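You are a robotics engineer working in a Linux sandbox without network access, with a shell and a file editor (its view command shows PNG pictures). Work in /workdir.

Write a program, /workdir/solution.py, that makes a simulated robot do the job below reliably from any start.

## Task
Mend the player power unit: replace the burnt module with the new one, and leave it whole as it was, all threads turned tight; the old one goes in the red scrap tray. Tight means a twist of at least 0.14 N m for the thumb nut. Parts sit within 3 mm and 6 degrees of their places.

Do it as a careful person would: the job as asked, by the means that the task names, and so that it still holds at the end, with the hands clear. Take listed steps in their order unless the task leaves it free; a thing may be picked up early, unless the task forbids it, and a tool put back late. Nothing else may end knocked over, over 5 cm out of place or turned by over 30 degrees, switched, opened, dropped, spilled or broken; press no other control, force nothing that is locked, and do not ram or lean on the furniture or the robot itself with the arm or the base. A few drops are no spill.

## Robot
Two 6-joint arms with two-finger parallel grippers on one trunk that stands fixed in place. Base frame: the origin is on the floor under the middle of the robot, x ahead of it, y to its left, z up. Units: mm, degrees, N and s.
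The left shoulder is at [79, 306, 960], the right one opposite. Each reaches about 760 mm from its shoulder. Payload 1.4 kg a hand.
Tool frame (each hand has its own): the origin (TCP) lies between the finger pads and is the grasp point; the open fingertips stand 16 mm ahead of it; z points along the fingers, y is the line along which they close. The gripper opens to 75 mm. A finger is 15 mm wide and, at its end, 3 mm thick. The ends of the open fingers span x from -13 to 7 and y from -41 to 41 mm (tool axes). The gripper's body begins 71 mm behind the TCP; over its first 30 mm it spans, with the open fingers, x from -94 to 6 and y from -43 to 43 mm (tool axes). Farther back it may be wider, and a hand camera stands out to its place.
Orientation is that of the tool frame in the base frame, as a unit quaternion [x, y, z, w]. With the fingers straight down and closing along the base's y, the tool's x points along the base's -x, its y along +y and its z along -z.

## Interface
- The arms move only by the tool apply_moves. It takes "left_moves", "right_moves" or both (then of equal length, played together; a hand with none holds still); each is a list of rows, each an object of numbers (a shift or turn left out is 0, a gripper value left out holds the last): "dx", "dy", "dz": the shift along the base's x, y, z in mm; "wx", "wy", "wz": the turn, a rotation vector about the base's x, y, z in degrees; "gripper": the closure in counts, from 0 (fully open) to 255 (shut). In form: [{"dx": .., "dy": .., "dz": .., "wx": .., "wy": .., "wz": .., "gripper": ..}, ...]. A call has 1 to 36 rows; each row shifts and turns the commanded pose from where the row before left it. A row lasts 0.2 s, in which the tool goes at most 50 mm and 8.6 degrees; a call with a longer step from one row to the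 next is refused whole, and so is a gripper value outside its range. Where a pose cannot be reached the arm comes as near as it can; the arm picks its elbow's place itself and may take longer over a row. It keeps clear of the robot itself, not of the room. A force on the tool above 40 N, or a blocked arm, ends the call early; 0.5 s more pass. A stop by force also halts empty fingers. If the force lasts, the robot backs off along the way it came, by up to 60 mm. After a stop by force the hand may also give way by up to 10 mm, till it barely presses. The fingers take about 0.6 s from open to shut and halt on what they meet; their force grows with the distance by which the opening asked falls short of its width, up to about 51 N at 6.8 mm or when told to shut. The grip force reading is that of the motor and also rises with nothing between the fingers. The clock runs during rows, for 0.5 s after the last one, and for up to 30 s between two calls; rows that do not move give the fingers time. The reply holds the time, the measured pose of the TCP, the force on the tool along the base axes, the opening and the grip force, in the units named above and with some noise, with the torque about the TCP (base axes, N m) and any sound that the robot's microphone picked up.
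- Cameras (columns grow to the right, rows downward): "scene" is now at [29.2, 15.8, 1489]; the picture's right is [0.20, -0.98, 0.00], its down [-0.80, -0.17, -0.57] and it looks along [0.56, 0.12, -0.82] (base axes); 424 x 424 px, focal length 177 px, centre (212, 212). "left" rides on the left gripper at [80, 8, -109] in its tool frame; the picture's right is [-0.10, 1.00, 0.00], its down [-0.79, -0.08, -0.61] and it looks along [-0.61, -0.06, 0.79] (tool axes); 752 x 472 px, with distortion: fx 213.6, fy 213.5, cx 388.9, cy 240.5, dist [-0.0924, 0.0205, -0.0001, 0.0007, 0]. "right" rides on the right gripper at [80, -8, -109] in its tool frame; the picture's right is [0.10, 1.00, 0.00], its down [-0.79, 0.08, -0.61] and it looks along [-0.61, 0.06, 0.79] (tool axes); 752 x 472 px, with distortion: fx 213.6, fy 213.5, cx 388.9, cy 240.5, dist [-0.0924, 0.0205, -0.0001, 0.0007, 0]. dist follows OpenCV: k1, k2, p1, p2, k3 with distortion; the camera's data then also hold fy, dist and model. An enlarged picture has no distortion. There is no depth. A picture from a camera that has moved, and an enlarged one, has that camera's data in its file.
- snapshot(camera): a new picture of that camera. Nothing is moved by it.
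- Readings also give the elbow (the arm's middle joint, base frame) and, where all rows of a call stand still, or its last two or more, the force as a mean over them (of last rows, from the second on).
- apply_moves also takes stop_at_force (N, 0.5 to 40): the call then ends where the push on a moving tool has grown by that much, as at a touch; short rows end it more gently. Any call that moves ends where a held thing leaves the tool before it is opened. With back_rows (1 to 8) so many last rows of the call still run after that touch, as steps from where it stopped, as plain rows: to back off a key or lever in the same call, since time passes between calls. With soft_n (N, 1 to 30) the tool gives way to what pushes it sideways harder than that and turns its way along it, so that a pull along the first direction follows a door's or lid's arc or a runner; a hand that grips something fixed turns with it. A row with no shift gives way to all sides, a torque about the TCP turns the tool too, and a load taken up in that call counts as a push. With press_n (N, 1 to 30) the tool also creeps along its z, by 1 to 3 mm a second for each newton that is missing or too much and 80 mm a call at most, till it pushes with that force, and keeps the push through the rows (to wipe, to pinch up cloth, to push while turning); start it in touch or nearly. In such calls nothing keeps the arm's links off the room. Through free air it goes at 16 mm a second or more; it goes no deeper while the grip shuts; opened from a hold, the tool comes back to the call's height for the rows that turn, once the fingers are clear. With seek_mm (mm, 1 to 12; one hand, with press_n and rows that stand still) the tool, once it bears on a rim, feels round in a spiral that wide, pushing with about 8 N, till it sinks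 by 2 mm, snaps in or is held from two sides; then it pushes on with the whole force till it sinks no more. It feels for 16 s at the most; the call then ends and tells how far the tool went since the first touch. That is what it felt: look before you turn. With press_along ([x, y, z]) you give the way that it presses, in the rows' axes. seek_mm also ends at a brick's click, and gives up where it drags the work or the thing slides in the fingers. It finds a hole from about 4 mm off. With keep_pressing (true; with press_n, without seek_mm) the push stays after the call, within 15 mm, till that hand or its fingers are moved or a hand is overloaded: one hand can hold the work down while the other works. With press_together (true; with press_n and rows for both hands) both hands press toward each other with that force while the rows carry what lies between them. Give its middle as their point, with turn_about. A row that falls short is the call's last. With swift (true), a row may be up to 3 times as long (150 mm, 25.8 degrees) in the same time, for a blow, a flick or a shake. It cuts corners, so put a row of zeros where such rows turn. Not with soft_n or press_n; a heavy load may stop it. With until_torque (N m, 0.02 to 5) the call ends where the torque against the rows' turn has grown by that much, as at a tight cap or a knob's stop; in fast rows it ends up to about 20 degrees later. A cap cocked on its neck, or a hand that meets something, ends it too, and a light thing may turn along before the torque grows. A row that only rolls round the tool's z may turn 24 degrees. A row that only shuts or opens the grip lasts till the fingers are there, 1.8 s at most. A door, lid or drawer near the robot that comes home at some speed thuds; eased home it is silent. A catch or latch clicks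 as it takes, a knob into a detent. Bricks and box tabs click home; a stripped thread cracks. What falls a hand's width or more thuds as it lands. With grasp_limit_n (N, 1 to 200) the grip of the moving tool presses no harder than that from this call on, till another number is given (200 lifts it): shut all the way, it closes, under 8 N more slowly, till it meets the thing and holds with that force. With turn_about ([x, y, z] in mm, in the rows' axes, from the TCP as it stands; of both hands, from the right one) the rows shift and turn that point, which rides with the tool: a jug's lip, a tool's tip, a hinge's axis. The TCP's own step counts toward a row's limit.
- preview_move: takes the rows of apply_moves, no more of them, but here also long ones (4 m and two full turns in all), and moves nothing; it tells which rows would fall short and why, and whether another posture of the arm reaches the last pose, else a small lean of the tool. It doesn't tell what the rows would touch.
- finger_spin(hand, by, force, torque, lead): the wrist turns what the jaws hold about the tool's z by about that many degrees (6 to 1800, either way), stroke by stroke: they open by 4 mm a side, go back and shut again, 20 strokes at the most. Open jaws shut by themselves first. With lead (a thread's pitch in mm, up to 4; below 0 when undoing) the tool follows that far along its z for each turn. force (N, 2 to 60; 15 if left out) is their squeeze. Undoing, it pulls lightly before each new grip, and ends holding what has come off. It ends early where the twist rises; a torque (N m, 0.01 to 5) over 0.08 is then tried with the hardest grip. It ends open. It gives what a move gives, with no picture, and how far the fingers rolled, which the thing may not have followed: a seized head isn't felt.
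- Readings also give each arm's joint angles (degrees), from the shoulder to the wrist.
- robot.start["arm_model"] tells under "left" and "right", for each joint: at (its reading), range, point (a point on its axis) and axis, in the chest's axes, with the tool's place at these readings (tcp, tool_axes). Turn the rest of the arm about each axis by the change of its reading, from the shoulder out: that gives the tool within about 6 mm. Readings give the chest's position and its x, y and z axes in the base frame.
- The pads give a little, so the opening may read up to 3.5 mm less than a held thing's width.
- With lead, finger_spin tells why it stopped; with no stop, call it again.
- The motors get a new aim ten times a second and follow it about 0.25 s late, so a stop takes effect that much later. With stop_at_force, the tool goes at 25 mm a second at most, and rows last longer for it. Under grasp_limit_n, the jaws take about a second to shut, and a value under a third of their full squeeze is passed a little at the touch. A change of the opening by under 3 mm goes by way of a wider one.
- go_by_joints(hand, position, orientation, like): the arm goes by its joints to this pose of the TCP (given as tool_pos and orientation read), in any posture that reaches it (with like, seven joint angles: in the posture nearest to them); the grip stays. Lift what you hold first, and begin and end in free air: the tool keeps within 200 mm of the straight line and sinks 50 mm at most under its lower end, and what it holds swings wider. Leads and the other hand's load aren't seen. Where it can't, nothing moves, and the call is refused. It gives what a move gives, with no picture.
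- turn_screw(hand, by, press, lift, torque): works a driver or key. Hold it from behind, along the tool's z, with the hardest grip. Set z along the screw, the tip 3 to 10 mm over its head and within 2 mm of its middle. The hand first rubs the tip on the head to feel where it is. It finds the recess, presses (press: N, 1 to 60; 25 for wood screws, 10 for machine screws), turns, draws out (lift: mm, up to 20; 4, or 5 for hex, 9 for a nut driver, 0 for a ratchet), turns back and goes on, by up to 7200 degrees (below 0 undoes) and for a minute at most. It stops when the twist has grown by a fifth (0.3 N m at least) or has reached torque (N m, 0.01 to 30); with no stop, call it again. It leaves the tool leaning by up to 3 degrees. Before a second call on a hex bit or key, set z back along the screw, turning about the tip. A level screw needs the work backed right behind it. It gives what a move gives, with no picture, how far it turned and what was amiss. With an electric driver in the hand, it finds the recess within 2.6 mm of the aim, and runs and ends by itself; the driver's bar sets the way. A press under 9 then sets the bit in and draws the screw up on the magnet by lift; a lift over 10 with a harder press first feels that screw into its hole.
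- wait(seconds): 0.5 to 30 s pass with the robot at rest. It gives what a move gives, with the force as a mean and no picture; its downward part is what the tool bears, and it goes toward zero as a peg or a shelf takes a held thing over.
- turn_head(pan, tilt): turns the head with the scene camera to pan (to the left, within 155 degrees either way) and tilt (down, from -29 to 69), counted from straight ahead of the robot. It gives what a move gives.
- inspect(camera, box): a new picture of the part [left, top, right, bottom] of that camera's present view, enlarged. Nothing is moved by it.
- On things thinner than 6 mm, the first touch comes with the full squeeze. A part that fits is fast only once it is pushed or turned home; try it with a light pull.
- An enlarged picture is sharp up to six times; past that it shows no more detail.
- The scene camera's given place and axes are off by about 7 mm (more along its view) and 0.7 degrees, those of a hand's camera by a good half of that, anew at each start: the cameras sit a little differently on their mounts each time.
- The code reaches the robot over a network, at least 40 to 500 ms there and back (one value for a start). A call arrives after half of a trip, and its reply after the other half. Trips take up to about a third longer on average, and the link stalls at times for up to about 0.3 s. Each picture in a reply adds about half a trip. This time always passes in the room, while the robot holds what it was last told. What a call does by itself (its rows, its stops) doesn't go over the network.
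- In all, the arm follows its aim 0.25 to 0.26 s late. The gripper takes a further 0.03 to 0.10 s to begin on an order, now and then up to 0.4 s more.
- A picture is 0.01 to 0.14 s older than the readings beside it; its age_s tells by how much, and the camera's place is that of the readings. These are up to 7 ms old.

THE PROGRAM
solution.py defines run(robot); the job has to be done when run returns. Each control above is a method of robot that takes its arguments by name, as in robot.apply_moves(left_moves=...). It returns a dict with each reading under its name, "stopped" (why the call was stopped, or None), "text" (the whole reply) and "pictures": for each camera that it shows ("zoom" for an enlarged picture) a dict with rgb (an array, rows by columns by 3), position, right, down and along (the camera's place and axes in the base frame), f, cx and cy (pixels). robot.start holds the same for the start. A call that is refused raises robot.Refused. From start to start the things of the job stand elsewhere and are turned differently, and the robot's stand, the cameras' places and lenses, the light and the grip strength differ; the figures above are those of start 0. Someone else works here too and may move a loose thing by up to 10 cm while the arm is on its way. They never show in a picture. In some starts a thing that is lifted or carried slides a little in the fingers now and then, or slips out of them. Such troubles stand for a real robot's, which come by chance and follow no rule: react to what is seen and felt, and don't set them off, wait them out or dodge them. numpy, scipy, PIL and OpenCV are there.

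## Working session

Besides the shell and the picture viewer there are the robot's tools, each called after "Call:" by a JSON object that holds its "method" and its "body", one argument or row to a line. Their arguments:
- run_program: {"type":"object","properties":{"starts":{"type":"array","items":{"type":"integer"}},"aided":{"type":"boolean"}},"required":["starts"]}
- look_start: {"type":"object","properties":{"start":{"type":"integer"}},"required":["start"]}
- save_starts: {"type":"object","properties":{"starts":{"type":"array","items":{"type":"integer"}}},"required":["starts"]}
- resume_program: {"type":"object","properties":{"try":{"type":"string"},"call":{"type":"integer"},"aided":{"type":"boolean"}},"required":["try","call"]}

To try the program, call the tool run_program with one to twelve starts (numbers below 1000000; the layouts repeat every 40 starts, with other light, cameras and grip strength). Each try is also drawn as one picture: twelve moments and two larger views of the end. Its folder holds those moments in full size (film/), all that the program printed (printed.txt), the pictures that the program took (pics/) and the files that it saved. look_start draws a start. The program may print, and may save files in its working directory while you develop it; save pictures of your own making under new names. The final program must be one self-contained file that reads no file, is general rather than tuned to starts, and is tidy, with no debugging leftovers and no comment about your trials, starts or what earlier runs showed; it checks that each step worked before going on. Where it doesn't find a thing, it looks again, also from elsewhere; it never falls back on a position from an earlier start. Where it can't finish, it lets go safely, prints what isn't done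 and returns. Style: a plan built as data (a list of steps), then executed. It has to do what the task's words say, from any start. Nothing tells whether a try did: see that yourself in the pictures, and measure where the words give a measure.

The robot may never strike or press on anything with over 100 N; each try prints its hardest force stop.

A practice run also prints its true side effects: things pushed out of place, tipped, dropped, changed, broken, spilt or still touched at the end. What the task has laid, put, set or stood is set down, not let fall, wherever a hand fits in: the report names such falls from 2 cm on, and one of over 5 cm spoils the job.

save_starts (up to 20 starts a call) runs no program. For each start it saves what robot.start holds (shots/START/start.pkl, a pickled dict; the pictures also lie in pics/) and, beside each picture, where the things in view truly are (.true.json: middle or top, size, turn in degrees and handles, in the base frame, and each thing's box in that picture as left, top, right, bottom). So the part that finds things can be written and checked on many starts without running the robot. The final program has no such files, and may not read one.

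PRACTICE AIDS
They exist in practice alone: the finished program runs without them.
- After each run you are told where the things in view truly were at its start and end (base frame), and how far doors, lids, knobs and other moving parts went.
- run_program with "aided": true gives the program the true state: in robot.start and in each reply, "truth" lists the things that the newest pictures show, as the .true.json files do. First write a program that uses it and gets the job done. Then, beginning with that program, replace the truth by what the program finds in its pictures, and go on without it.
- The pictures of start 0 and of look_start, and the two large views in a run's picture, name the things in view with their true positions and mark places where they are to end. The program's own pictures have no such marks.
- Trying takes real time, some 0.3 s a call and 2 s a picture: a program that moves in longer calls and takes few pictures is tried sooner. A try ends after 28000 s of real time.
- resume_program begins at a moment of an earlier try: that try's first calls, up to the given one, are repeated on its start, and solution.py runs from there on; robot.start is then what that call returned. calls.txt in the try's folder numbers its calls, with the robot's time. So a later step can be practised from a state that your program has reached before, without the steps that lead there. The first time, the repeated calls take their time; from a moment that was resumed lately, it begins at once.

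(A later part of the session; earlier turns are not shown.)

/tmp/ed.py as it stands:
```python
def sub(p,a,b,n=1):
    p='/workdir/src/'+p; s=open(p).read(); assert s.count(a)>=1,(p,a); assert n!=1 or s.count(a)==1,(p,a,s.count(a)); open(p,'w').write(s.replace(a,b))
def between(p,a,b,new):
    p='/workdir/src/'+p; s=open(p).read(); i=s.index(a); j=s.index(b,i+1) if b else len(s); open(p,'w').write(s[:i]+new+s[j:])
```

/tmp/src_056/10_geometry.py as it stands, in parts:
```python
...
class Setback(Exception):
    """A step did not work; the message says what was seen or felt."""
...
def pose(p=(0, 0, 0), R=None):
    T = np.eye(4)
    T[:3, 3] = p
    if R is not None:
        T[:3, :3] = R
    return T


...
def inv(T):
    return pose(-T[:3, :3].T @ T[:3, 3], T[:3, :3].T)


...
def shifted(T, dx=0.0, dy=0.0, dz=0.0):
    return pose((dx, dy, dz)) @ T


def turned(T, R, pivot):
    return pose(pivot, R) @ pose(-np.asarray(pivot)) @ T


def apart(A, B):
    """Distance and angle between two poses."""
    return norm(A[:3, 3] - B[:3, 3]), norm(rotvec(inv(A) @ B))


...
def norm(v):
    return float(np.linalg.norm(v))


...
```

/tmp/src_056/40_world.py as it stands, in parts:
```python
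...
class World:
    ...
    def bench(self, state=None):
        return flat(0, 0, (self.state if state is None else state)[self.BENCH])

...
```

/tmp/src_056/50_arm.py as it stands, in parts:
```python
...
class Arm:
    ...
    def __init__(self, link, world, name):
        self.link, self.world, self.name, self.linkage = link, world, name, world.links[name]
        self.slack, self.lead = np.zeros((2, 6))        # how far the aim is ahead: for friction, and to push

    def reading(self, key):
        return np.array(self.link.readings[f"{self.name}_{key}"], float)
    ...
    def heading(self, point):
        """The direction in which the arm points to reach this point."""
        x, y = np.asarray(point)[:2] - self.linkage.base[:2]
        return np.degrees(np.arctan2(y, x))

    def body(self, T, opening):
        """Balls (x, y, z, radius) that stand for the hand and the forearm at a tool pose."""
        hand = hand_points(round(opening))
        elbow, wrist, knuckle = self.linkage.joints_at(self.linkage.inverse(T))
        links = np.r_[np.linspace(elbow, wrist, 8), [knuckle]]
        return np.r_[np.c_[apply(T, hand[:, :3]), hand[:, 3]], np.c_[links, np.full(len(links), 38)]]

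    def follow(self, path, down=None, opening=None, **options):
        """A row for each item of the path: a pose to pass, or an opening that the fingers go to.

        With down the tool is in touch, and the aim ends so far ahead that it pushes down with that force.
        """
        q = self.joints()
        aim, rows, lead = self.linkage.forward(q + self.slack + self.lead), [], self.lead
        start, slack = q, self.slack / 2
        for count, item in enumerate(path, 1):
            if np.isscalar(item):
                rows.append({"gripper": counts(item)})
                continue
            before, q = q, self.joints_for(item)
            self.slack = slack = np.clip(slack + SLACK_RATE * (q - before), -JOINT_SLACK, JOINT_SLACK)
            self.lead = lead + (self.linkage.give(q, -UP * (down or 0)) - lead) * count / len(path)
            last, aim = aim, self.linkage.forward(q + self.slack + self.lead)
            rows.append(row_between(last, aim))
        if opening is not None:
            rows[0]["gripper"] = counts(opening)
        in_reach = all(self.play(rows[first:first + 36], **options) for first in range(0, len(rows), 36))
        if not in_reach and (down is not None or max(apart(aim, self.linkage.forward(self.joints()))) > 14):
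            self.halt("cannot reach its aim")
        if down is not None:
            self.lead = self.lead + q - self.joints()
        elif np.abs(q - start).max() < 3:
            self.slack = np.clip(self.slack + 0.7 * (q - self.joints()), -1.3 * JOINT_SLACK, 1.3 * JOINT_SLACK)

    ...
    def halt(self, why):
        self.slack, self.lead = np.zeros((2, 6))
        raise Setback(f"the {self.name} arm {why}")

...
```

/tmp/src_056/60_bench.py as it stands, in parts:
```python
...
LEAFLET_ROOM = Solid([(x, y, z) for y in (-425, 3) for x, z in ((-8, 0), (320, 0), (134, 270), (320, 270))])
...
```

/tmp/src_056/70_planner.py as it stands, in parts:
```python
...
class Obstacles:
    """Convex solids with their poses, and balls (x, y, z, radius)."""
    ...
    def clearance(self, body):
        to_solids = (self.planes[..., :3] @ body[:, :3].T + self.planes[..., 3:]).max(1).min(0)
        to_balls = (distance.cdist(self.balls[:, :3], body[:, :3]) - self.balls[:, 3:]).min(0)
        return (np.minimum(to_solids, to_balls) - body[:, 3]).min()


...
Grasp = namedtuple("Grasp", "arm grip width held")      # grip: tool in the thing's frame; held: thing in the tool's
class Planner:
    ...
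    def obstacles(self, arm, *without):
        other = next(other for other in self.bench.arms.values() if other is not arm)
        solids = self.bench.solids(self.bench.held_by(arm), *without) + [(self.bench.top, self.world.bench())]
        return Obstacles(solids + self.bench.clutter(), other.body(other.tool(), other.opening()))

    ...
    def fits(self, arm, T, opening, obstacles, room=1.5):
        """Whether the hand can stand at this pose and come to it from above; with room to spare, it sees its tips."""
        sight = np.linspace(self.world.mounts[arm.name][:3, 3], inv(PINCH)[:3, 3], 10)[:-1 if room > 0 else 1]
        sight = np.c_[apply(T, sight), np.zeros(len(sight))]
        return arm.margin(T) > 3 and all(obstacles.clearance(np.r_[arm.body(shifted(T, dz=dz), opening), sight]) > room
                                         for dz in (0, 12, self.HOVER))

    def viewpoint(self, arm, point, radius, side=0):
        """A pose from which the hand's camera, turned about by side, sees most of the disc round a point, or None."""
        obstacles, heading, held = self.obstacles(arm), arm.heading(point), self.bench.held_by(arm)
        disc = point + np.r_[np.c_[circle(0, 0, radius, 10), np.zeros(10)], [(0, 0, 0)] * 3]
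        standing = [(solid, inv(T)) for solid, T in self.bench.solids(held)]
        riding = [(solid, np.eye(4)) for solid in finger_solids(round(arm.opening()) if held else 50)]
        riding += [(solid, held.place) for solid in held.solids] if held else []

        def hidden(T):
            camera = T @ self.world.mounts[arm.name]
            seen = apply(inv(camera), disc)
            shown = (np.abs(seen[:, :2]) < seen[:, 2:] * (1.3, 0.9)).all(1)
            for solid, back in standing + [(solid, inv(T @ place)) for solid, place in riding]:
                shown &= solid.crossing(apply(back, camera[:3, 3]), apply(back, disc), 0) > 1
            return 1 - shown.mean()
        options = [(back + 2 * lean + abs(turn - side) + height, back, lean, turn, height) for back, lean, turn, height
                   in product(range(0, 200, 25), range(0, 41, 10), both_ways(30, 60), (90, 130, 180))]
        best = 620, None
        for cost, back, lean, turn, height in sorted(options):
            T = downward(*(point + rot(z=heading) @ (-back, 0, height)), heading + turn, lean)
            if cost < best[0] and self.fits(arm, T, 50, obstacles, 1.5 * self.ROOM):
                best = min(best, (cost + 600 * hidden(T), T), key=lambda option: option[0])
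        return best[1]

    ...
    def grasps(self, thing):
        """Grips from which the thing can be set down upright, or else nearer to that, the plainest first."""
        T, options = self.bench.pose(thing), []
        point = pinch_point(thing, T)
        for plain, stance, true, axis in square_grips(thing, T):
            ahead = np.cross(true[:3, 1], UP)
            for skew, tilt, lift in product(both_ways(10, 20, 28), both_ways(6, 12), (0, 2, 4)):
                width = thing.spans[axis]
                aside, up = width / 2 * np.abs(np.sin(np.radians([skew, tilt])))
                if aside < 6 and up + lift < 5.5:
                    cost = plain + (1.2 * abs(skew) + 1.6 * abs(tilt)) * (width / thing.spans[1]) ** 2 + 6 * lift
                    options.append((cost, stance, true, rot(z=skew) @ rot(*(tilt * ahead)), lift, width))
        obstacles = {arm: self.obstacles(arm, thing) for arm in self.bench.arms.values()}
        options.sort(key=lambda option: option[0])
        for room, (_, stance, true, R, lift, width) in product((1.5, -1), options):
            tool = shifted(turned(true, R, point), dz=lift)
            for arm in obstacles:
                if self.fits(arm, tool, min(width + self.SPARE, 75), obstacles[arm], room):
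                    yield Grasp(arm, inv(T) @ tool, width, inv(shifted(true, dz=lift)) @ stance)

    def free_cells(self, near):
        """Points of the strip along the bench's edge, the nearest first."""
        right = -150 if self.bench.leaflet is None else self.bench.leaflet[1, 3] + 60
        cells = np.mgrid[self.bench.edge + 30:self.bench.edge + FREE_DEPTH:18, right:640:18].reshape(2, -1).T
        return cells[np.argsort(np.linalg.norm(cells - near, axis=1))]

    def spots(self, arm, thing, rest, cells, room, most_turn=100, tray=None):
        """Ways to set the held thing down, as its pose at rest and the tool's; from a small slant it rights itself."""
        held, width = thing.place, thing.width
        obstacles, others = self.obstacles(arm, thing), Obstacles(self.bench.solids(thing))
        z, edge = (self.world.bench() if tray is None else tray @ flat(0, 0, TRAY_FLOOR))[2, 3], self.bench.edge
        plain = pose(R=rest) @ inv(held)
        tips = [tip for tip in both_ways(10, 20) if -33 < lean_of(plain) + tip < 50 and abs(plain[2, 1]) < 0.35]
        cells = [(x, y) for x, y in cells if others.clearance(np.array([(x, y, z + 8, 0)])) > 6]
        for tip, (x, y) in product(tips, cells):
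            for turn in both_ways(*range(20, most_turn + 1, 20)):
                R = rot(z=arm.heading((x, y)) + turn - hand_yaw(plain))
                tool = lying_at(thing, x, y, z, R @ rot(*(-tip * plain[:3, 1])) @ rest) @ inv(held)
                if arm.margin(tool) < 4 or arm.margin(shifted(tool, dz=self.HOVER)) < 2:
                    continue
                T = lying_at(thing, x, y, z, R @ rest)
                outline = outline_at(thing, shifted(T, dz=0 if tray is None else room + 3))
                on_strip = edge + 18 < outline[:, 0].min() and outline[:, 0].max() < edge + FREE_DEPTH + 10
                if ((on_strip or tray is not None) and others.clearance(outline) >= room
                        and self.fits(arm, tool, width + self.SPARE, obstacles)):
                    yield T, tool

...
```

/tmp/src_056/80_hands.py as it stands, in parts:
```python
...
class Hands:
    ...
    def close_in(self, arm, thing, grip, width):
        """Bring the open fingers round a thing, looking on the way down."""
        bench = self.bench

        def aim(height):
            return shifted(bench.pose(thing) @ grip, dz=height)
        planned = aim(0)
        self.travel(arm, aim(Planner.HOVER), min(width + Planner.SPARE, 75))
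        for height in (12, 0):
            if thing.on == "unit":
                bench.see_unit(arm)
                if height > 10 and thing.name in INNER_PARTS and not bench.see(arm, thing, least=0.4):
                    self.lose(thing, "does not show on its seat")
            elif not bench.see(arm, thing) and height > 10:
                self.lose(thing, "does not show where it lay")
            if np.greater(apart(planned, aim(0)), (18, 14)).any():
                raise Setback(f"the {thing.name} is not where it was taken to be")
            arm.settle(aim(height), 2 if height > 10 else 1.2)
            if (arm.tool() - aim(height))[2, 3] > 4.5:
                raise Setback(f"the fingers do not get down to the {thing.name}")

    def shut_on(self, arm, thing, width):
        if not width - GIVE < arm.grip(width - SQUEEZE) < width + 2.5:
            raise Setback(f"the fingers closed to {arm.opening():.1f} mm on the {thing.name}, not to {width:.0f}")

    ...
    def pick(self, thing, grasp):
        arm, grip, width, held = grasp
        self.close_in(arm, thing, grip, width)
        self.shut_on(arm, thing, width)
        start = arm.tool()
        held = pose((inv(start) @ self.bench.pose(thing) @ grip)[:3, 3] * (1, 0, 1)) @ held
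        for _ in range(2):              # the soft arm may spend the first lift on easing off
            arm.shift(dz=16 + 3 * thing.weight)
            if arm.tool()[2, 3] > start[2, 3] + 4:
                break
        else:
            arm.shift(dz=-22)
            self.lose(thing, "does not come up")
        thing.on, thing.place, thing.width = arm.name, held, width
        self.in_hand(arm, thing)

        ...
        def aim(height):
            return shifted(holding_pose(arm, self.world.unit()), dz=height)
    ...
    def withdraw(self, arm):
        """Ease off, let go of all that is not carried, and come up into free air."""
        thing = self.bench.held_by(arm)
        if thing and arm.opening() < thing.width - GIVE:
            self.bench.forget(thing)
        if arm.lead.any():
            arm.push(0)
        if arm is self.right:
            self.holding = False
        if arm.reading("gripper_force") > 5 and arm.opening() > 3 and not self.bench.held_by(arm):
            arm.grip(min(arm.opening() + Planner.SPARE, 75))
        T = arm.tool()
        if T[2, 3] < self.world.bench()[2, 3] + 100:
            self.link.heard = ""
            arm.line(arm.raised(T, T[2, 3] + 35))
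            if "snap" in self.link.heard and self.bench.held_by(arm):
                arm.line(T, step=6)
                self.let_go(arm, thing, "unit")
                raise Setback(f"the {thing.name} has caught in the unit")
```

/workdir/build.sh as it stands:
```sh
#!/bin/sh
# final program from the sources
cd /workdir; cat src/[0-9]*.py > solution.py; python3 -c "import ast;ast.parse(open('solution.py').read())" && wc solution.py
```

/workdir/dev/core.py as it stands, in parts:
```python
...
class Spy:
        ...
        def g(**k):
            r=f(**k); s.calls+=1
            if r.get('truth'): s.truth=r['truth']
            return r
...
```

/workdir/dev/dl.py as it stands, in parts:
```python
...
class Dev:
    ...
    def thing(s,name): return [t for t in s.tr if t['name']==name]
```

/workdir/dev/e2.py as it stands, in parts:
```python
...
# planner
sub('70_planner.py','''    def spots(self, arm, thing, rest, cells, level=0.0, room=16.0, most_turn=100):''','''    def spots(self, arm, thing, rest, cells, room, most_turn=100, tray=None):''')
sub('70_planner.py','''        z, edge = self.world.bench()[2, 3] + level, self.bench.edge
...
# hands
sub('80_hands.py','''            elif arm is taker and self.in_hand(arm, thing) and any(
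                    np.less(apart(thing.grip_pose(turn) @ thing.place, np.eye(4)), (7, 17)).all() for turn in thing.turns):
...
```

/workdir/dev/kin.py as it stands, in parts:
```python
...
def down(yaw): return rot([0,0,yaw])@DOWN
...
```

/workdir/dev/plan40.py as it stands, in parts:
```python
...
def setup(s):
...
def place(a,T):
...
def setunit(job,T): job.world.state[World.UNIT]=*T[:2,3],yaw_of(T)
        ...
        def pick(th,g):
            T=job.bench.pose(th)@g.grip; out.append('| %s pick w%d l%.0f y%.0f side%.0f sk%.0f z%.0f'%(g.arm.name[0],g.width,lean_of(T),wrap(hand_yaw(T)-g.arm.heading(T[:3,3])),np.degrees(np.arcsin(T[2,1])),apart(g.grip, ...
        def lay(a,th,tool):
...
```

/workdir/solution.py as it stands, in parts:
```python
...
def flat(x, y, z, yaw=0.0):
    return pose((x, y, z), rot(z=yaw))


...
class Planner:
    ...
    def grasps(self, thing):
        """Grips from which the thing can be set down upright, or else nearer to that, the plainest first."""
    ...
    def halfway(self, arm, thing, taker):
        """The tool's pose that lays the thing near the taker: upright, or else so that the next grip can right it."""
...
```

```bash
cd /workdir/dev; python3 - <<'E'
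from ed import *
sub('50_arm.py','''for friction, and to push
''','''for friction, and to push
        self.beyond = []                                # places (x, y) of which it has fallen short
''')
sub('50_arm.py','''            self.halt("cannot reach its aim")''','''            self.beyond.append(aim[:2, 3])
            self.halt("cannot reach its aim")''')
sub('50_arm.py','''    def body(self, T, opening):''','''    def serves(self, place):
        """Whether it can work at this place (x, y): reaching too far across, the elbow meets the trunk."""
        return abs(self.heading(place)) < 60 and all(norm(place - other) > 45 for other in self.beyond)

    def body(self, T, opening):''')
sub('70_planner.py','''        cells = [(x, y) for x, y in cells if others.clearance(np.array([(x, y, z + 8, 0)])) > 6]''',
'''        cells = [cell for cell in cells if arm.serves(cell) and others.clearance(np.array([(*cell, z + 8, 0)])) > 6]''')
sub('70_planner.py','''    def viewpoint(self''','''    def berth(self, arm, T, opening):
        """The room between the hand at this pose and the leaflet, which a touch can drag along."""
        if self.bench.leaflet is None:
            return np.inf
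        return Obstacles([(LEAFLET_ROOM, self.world.bench() @ self.bench.leaflet)]).clearance(arm.body(T, opening))

    def viewpoint(self''')
between('70_planner.py','''        for room, (_, stance, true, R, lift, width) in product(''','''    def free_cells''','''        for (room, berth), (_, stance, true, R, lift, width) in product(((1.5, 8), (1.5, 1.5), (-1, -1)), options):
            tool, opening = shifted(turned(true, R, point), dz=lift), min(width + self.SPARE, 75)
            for arm in obstacles:
                if self.fits(arm, tool, opening, obstacles[arm], room) and self.berth(arm, tool, opening) > berth:
                    yield Grasp(arm, inv(T) @ tool, width, inv(shifted(true, dz=lift)) @ stance)

''')
sub('80_hands.py','''        if T[2, 3] < self.world.bench()[2, 3] + 100:
''','''        if T[2, 3] < self.world.bench()[2, 3] + (100 if self.planner.berth(arm, T, arm.opening()) > 15 else 40):
''')
sub('80_hands.py','''        """Bring the open fingers round a thing, looking on the way down."""
''','''        """Bring the open fingers round a thing, looking on the way down.

        Gives the grip, which is another one if the thing turns out to lie the other way round.
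        """
''')
sub('80_hands.py','''            if np.greater(apart(planned, aim(0)), (18, 14)).any():
''','''            if thing.flip is not None and apart(planned, aim(0))[1] > 120:
                grip = thing.flip @ grip
            if np.greater(apart(planned, aim(0)), (18, 14)).any():
''')
sub('80_hands.py','''                raise Setback(f"the fingers do not get down to the {thing.name}")
''','''                raise Setback(f"the fingers do not get down to the {thing.name}")
        return grip
''')
sub('80_hands.py','''        arm, grip, width, held = grasp
        self.close_in(arm, thing, grip, width)
        self.shut_on(arm, thing, width)
        start = arm.tool()
        held = pose((inv(start) @ self.bench.pose(thing) @ grip)[:3, 3] * (1, 0, 1)) @ held
''','''        arm, planned, width, held = grasp
        grip = self.close_in(arm, thing, planned, width)
        self.shut_on(arm, thing, width)
        start = arm.tool()
        held = pose((inv(start) @ self.bench.pose(thing) @ grip)[:3, 3] * (1, 0, 1)) @ held @ planned @ inv(grip)
''')
E
sed -i "s/out.append('| %s pick w%d l%.0f/out.append('| b%.0f'%min(99,P.berth(g.arm,T,g.width+14))+' %s pick w%d l%.0f/" plan40.py
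(python3 plan40.py $(seq 0 19) > /tmp/p_a.txt 2>&1 &) ; python3 plan40.py $(seq 20 39) > /tmp/p_b.txt 2>&1; sleep 5; cat /tmp/p_a.txt /tmp/p_b.txt | sed 's/rest [0-9]* //' | cut -c1-200; cd ..; ./build.sh; python3 dev/lint.py
```

```text
0 390 tray 25 | b9 r pick w20 l5 y35 side0 sk0 z13 put [438  -9] l5 | b99 l pick w20 l15 y-3 side0 sk0 z13 0.8s
1 240 tray 25 | b2 l pick w32 l40 y18 side-12 sk12 z13 put [324 363] l40 | b99 l pick w20 l15 y-30 side-0 sk0 z13 6.7s
2 290 tray 35 | b25 r pick w20 l10 y25 side0 sk0 z13 put [428  51] l10 | b99 l pick w20 l15 y-103 side-0 sk0 z13 1.2s
3 390 tray 35 | b99 l pick w32 l30 y13 side0 sk0 z13 put [474 429] l30 | b99 l pick w20 l15 y-10 side-0 sk0 z13 1.3s
4 340 tray 25 | b9 r pick w20 l20 y-15 side-12 sk12 z13 put [442  63] l20 | b99 l pick w20 l15 y-105 side0 sk0 z13 1.2s
5 240 tray 25 | b14 l pick w32 l40 y-2 side-6 sk6 z13 put [468 373] l40 | b99 l pick w20 l15 y90 side-0 sk0 z13 2.8s
6 340 tray 25 | b2 r pick w32 l45 y-92 side6 sk21 z13 put [442  46] l45 | b99 l pick w20 l15 y-14 side0 sk0 z13 4.9s
7 390 tray 35 | b99 l pick w20 l25 y17 side0 sk0 z13 put [420 375] l25 | b99 l pick w20 l15 y-100 side0 sk0 z13 1.7s
8 340 tray 25 | b99 l pick w32 l25 y21 side0 sk0 z13 put [406 358] l25 | b99 l pick w20 l15 y-30 side-0 sk0 z13 1.6s
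9 340 tray 45 | b16 r pick w20 l40 y-94 side6 sk21 z13 put [442  53] l40 | b99 l pick w20 l15 y76 side0 sk0 z13 2.1s
10 290 tray 25 | b29 r pick w20 l10 y-53 side0 sk0 z13 put [410  57] l10 | b99 l pick w20 l15 y81 side0 sk0 z13 2.1s
11 290 tray 25 | b14 r pick w20 l35 y-87 side-6 sk6 z13 put [446  56] l35 | b99 l pick w20 l15 y75 side-0 sk0 z13 1.6s
12 340 tray 45 | b47 r pick w20 l10 y32 side0 sk0 z13 put [424  48] l10 | b99 l pick w20 l15 y-102 side-0 sk0 z13 1.1s
13 390 tray 25 | b9 r pick w32 l35 y-33 side-6 sk6 z13 put [456  59] l35 | b73 l pick w20 l15 y104 side-0 sk0 z13 1.4s
14 240 tray 25 | b65 l pick w20 l15 y13 side0 sk0 z13 0.5s
15 290 tray 25 | b10 r pick w20 l10 y-30 side-6 sk29 z19 put [374 172] l34 | b99 l pick w20 l15 y79 side0 sk0 z13 1.6s
16 390 tray 45 | b18 r pick w20 l25 y17 side0 sk10 z13 put [456  53] l25 | b99 l pick w20 l15 y74 side-0 sk0 z13 1.0s
17 340 tray 35 | b60 r pick w20 l10 y16 side0 sk0 z13 put [424  59] l10 | b99 l pick w20 l15 y78 side0 sk0 z13 1.0s
18 340 tray 25 | b99 l pick w20 l10 y39 side0 sk0 z13 put [406 366] l10 | b99 l pick w20 l15 y-100 side0 sk0 z13 1.9s
19 390 tray 25 | b99 l pick w20 l10 y-44 side0 sk0 z13 put [420 383] l10 | b99 l pick w20 l15 y-100 side-0 sk0 z13 1.8s
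20 340 tray 25 | b12 l pick w20 l40 y-13 side0 sk0 z13 put [388 373] l40 | b99 l pick w20 l15 y100 side-0 sk0 z13 3.0s
21 340 tray 25 | b92 l pick w20 l20 y5 side0 sk0 z13 put [406 365] l20 | b99 l pick w20 l15 y-100 side-0 sk0 z13 1.7s
22 340 tray 35 | b77 r pick w20 l10 y-45 side0 sk0 z13 put [424  54] l10 | b99 l pick w20 l15 y-102 side0 sk0 z13 1.2s
23 340 tray 25 | b22 l pick w20 l45 y-44 side6 sk21 z13 put [406 365] l45 | b99 l pick w20 l15 y100 side-0 sk0 z13 3.4s
24 340 tray 25 | b99 l pick w20 l15 y-29 side0 sk0 z13 0.4s
25 290 tray 35 | b23 r pick w32 l45 y-48 side0 sk0 z21 put [410  55] l-25 | b99 l pick w20 l15 y91 side0 sk0 z13 1.4s
26 340 tray 25 | b65 r pick w32 l20 y-13 side0 sk0 z13 put [442  54] l20 | b99 l pick w20 l15 y106 side0 sk0 z13 1.3s
27 290 tray 25 | b99 l pick w20 l15 y95 side0 sk0 z13 0.8s
28 290 tray 25 | b99 l pick w20 l15 y-62 side0 sk0 z13 0.6s
29 290 tray 25 | b10 r pick w32 l45 y-82 side-6 sk12 z21 put [369  66] l45 | b99 l pick w32 l-30 y85 side0 sk0 z19 put [356 360] l40 | b99 l pick w20 l15 y50 side0 sk0 z13 3.2s
30 340 tray 45 | b99 r pick w20 l10 y-19 side0 sk0 z13 put [424  57] l10 | b99 l pick w20 l15 y-102 side0 sk0 z13 1.1s
31 240 tray 25 | b15 r pick w20 l10 y58 side0 sk0 z13 put [378  60] l10 | b99 l pick w20 l15 y-95 side-0 sk0 z13 2.5s
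32 290 tray 25 | b12 r pick w20 l5 y25 side-0 sk0 z18 put [410  56] l-21 | b99 l pick w20 l15 y0 side-0 sk0 z13 1.4s
33 390 tray 35 | b65 r pick w20 l35 y-34 side0 sk0 z22 put [456  46] l35 | b99 l pick w20 l15 y-87 side0 sk0 z13 1.2s
34 440 tray 35 | b99 l pick w20 l45 y-25 side6 sk29 z13 put [506  78] l45 | b99 l pick w20 l15 y-100 side-0 sk0 z13 3.3s
35 290 tray 25 | b10 l pick w20 l40 y-16 side-6 sk6 z13 put [500 387] l40 | b99 l pick w20 l15 y0 side-0 sk0 z13 2.5s
36 440 tray 35 | b99 l pick w20 l40 y4 side6 sk6 z13 put [506  82] l40 | b99 l pick w20 l15 y-100 side-0 sk0 z13 2.4s
37 390 tray 35 | b33 r pick w20 l10 y-20 side0 sk0 z13 put [438  33] l10 | b99 l pick w20 l15 y77 side-0 sk0 z13 1.0s
38 290 tray 25 | b12 l pick w20 l45 y-2 side-12 sk23 z15 put [356 376] l45 | b99 l pick w20 l15 y101 side0 sk0 z13 4.2s
39 290 tray 25 | b99 l pick w20 l15 y-10 side0 sk0 z13 0.5s
  2446  14824 123015 solution.py
undefined set()
```

```bash
cd /workdir/dev; python3 - <<'E'
from ed import *
sub('80_hands.py','if thing.flip is not None and apart(planned, aim(0))[1] > 120:','if thing.flip is not None and not thing.round and apart(planned, aim(0))[1] > 120:')
E
cat > /tmp/t_flip.py <<'E'
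import sys; sys.path.insert(0,'/workdir/dev')
from plan40 import *
job=setup(25); m=job.things['new module']; m.seen_by='right'; setunit(job,flat(415,225,750,-95)); g=next(job.planner.grasps(m)); a=g.arm; T0=job.bench.pose(m)
job.travel=lambda arm,T,o=None:place(arm,T); a.settle=lambda T,t:place(a,T); a.shift=lambda dz:place(a,shifted(a.tool(),dz=dz)); job.shut_on=lambda *x:None; job.in_hand=lambda *x:True
n=[0]
def see(arm,th,*x):
    n[0]+=1
    if n[0]==1: th.place=th.place@th.flip
    return True
job.bench.see=see; job.pick(m,g); print(m.on,apart(job.bench.pose(m),shifted(T0@m.flip,dz=16)),apart(g.held,inv(g.grip)))
a.line=lambda T,**k:print('lift',T[:3,3]); a.link.readings['right_opening']=31; job.withdraw(a); print(job.planner.berth(a,a.tool(),31))
a.beyond.append(np.array([410.,55])); print(job.planner.halfway(a,m,job.left)[:3,3])
E
python3 /tmp/t_flip.py; cd ..; ./build.sh; python3 dev/lint.py; md5sum solution.py; cp solution.py /tmp/solution_058.py; rm -rf /tmp/src_058; cp -r src /tmp/src_058
```

```text
right (3.8131724593878115e-13, 2.1772658463646944e-14) (1.96115901138077e-13, 0.0)
lift [ 534.43 -236.65  829.58]
22.95570919416116
[346.92  65.76 775.63]
  2446  14827 123035 solution.py
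undefined set()
5c3e67d4f0c430b55f77bb61ef543f57  solution.py
```

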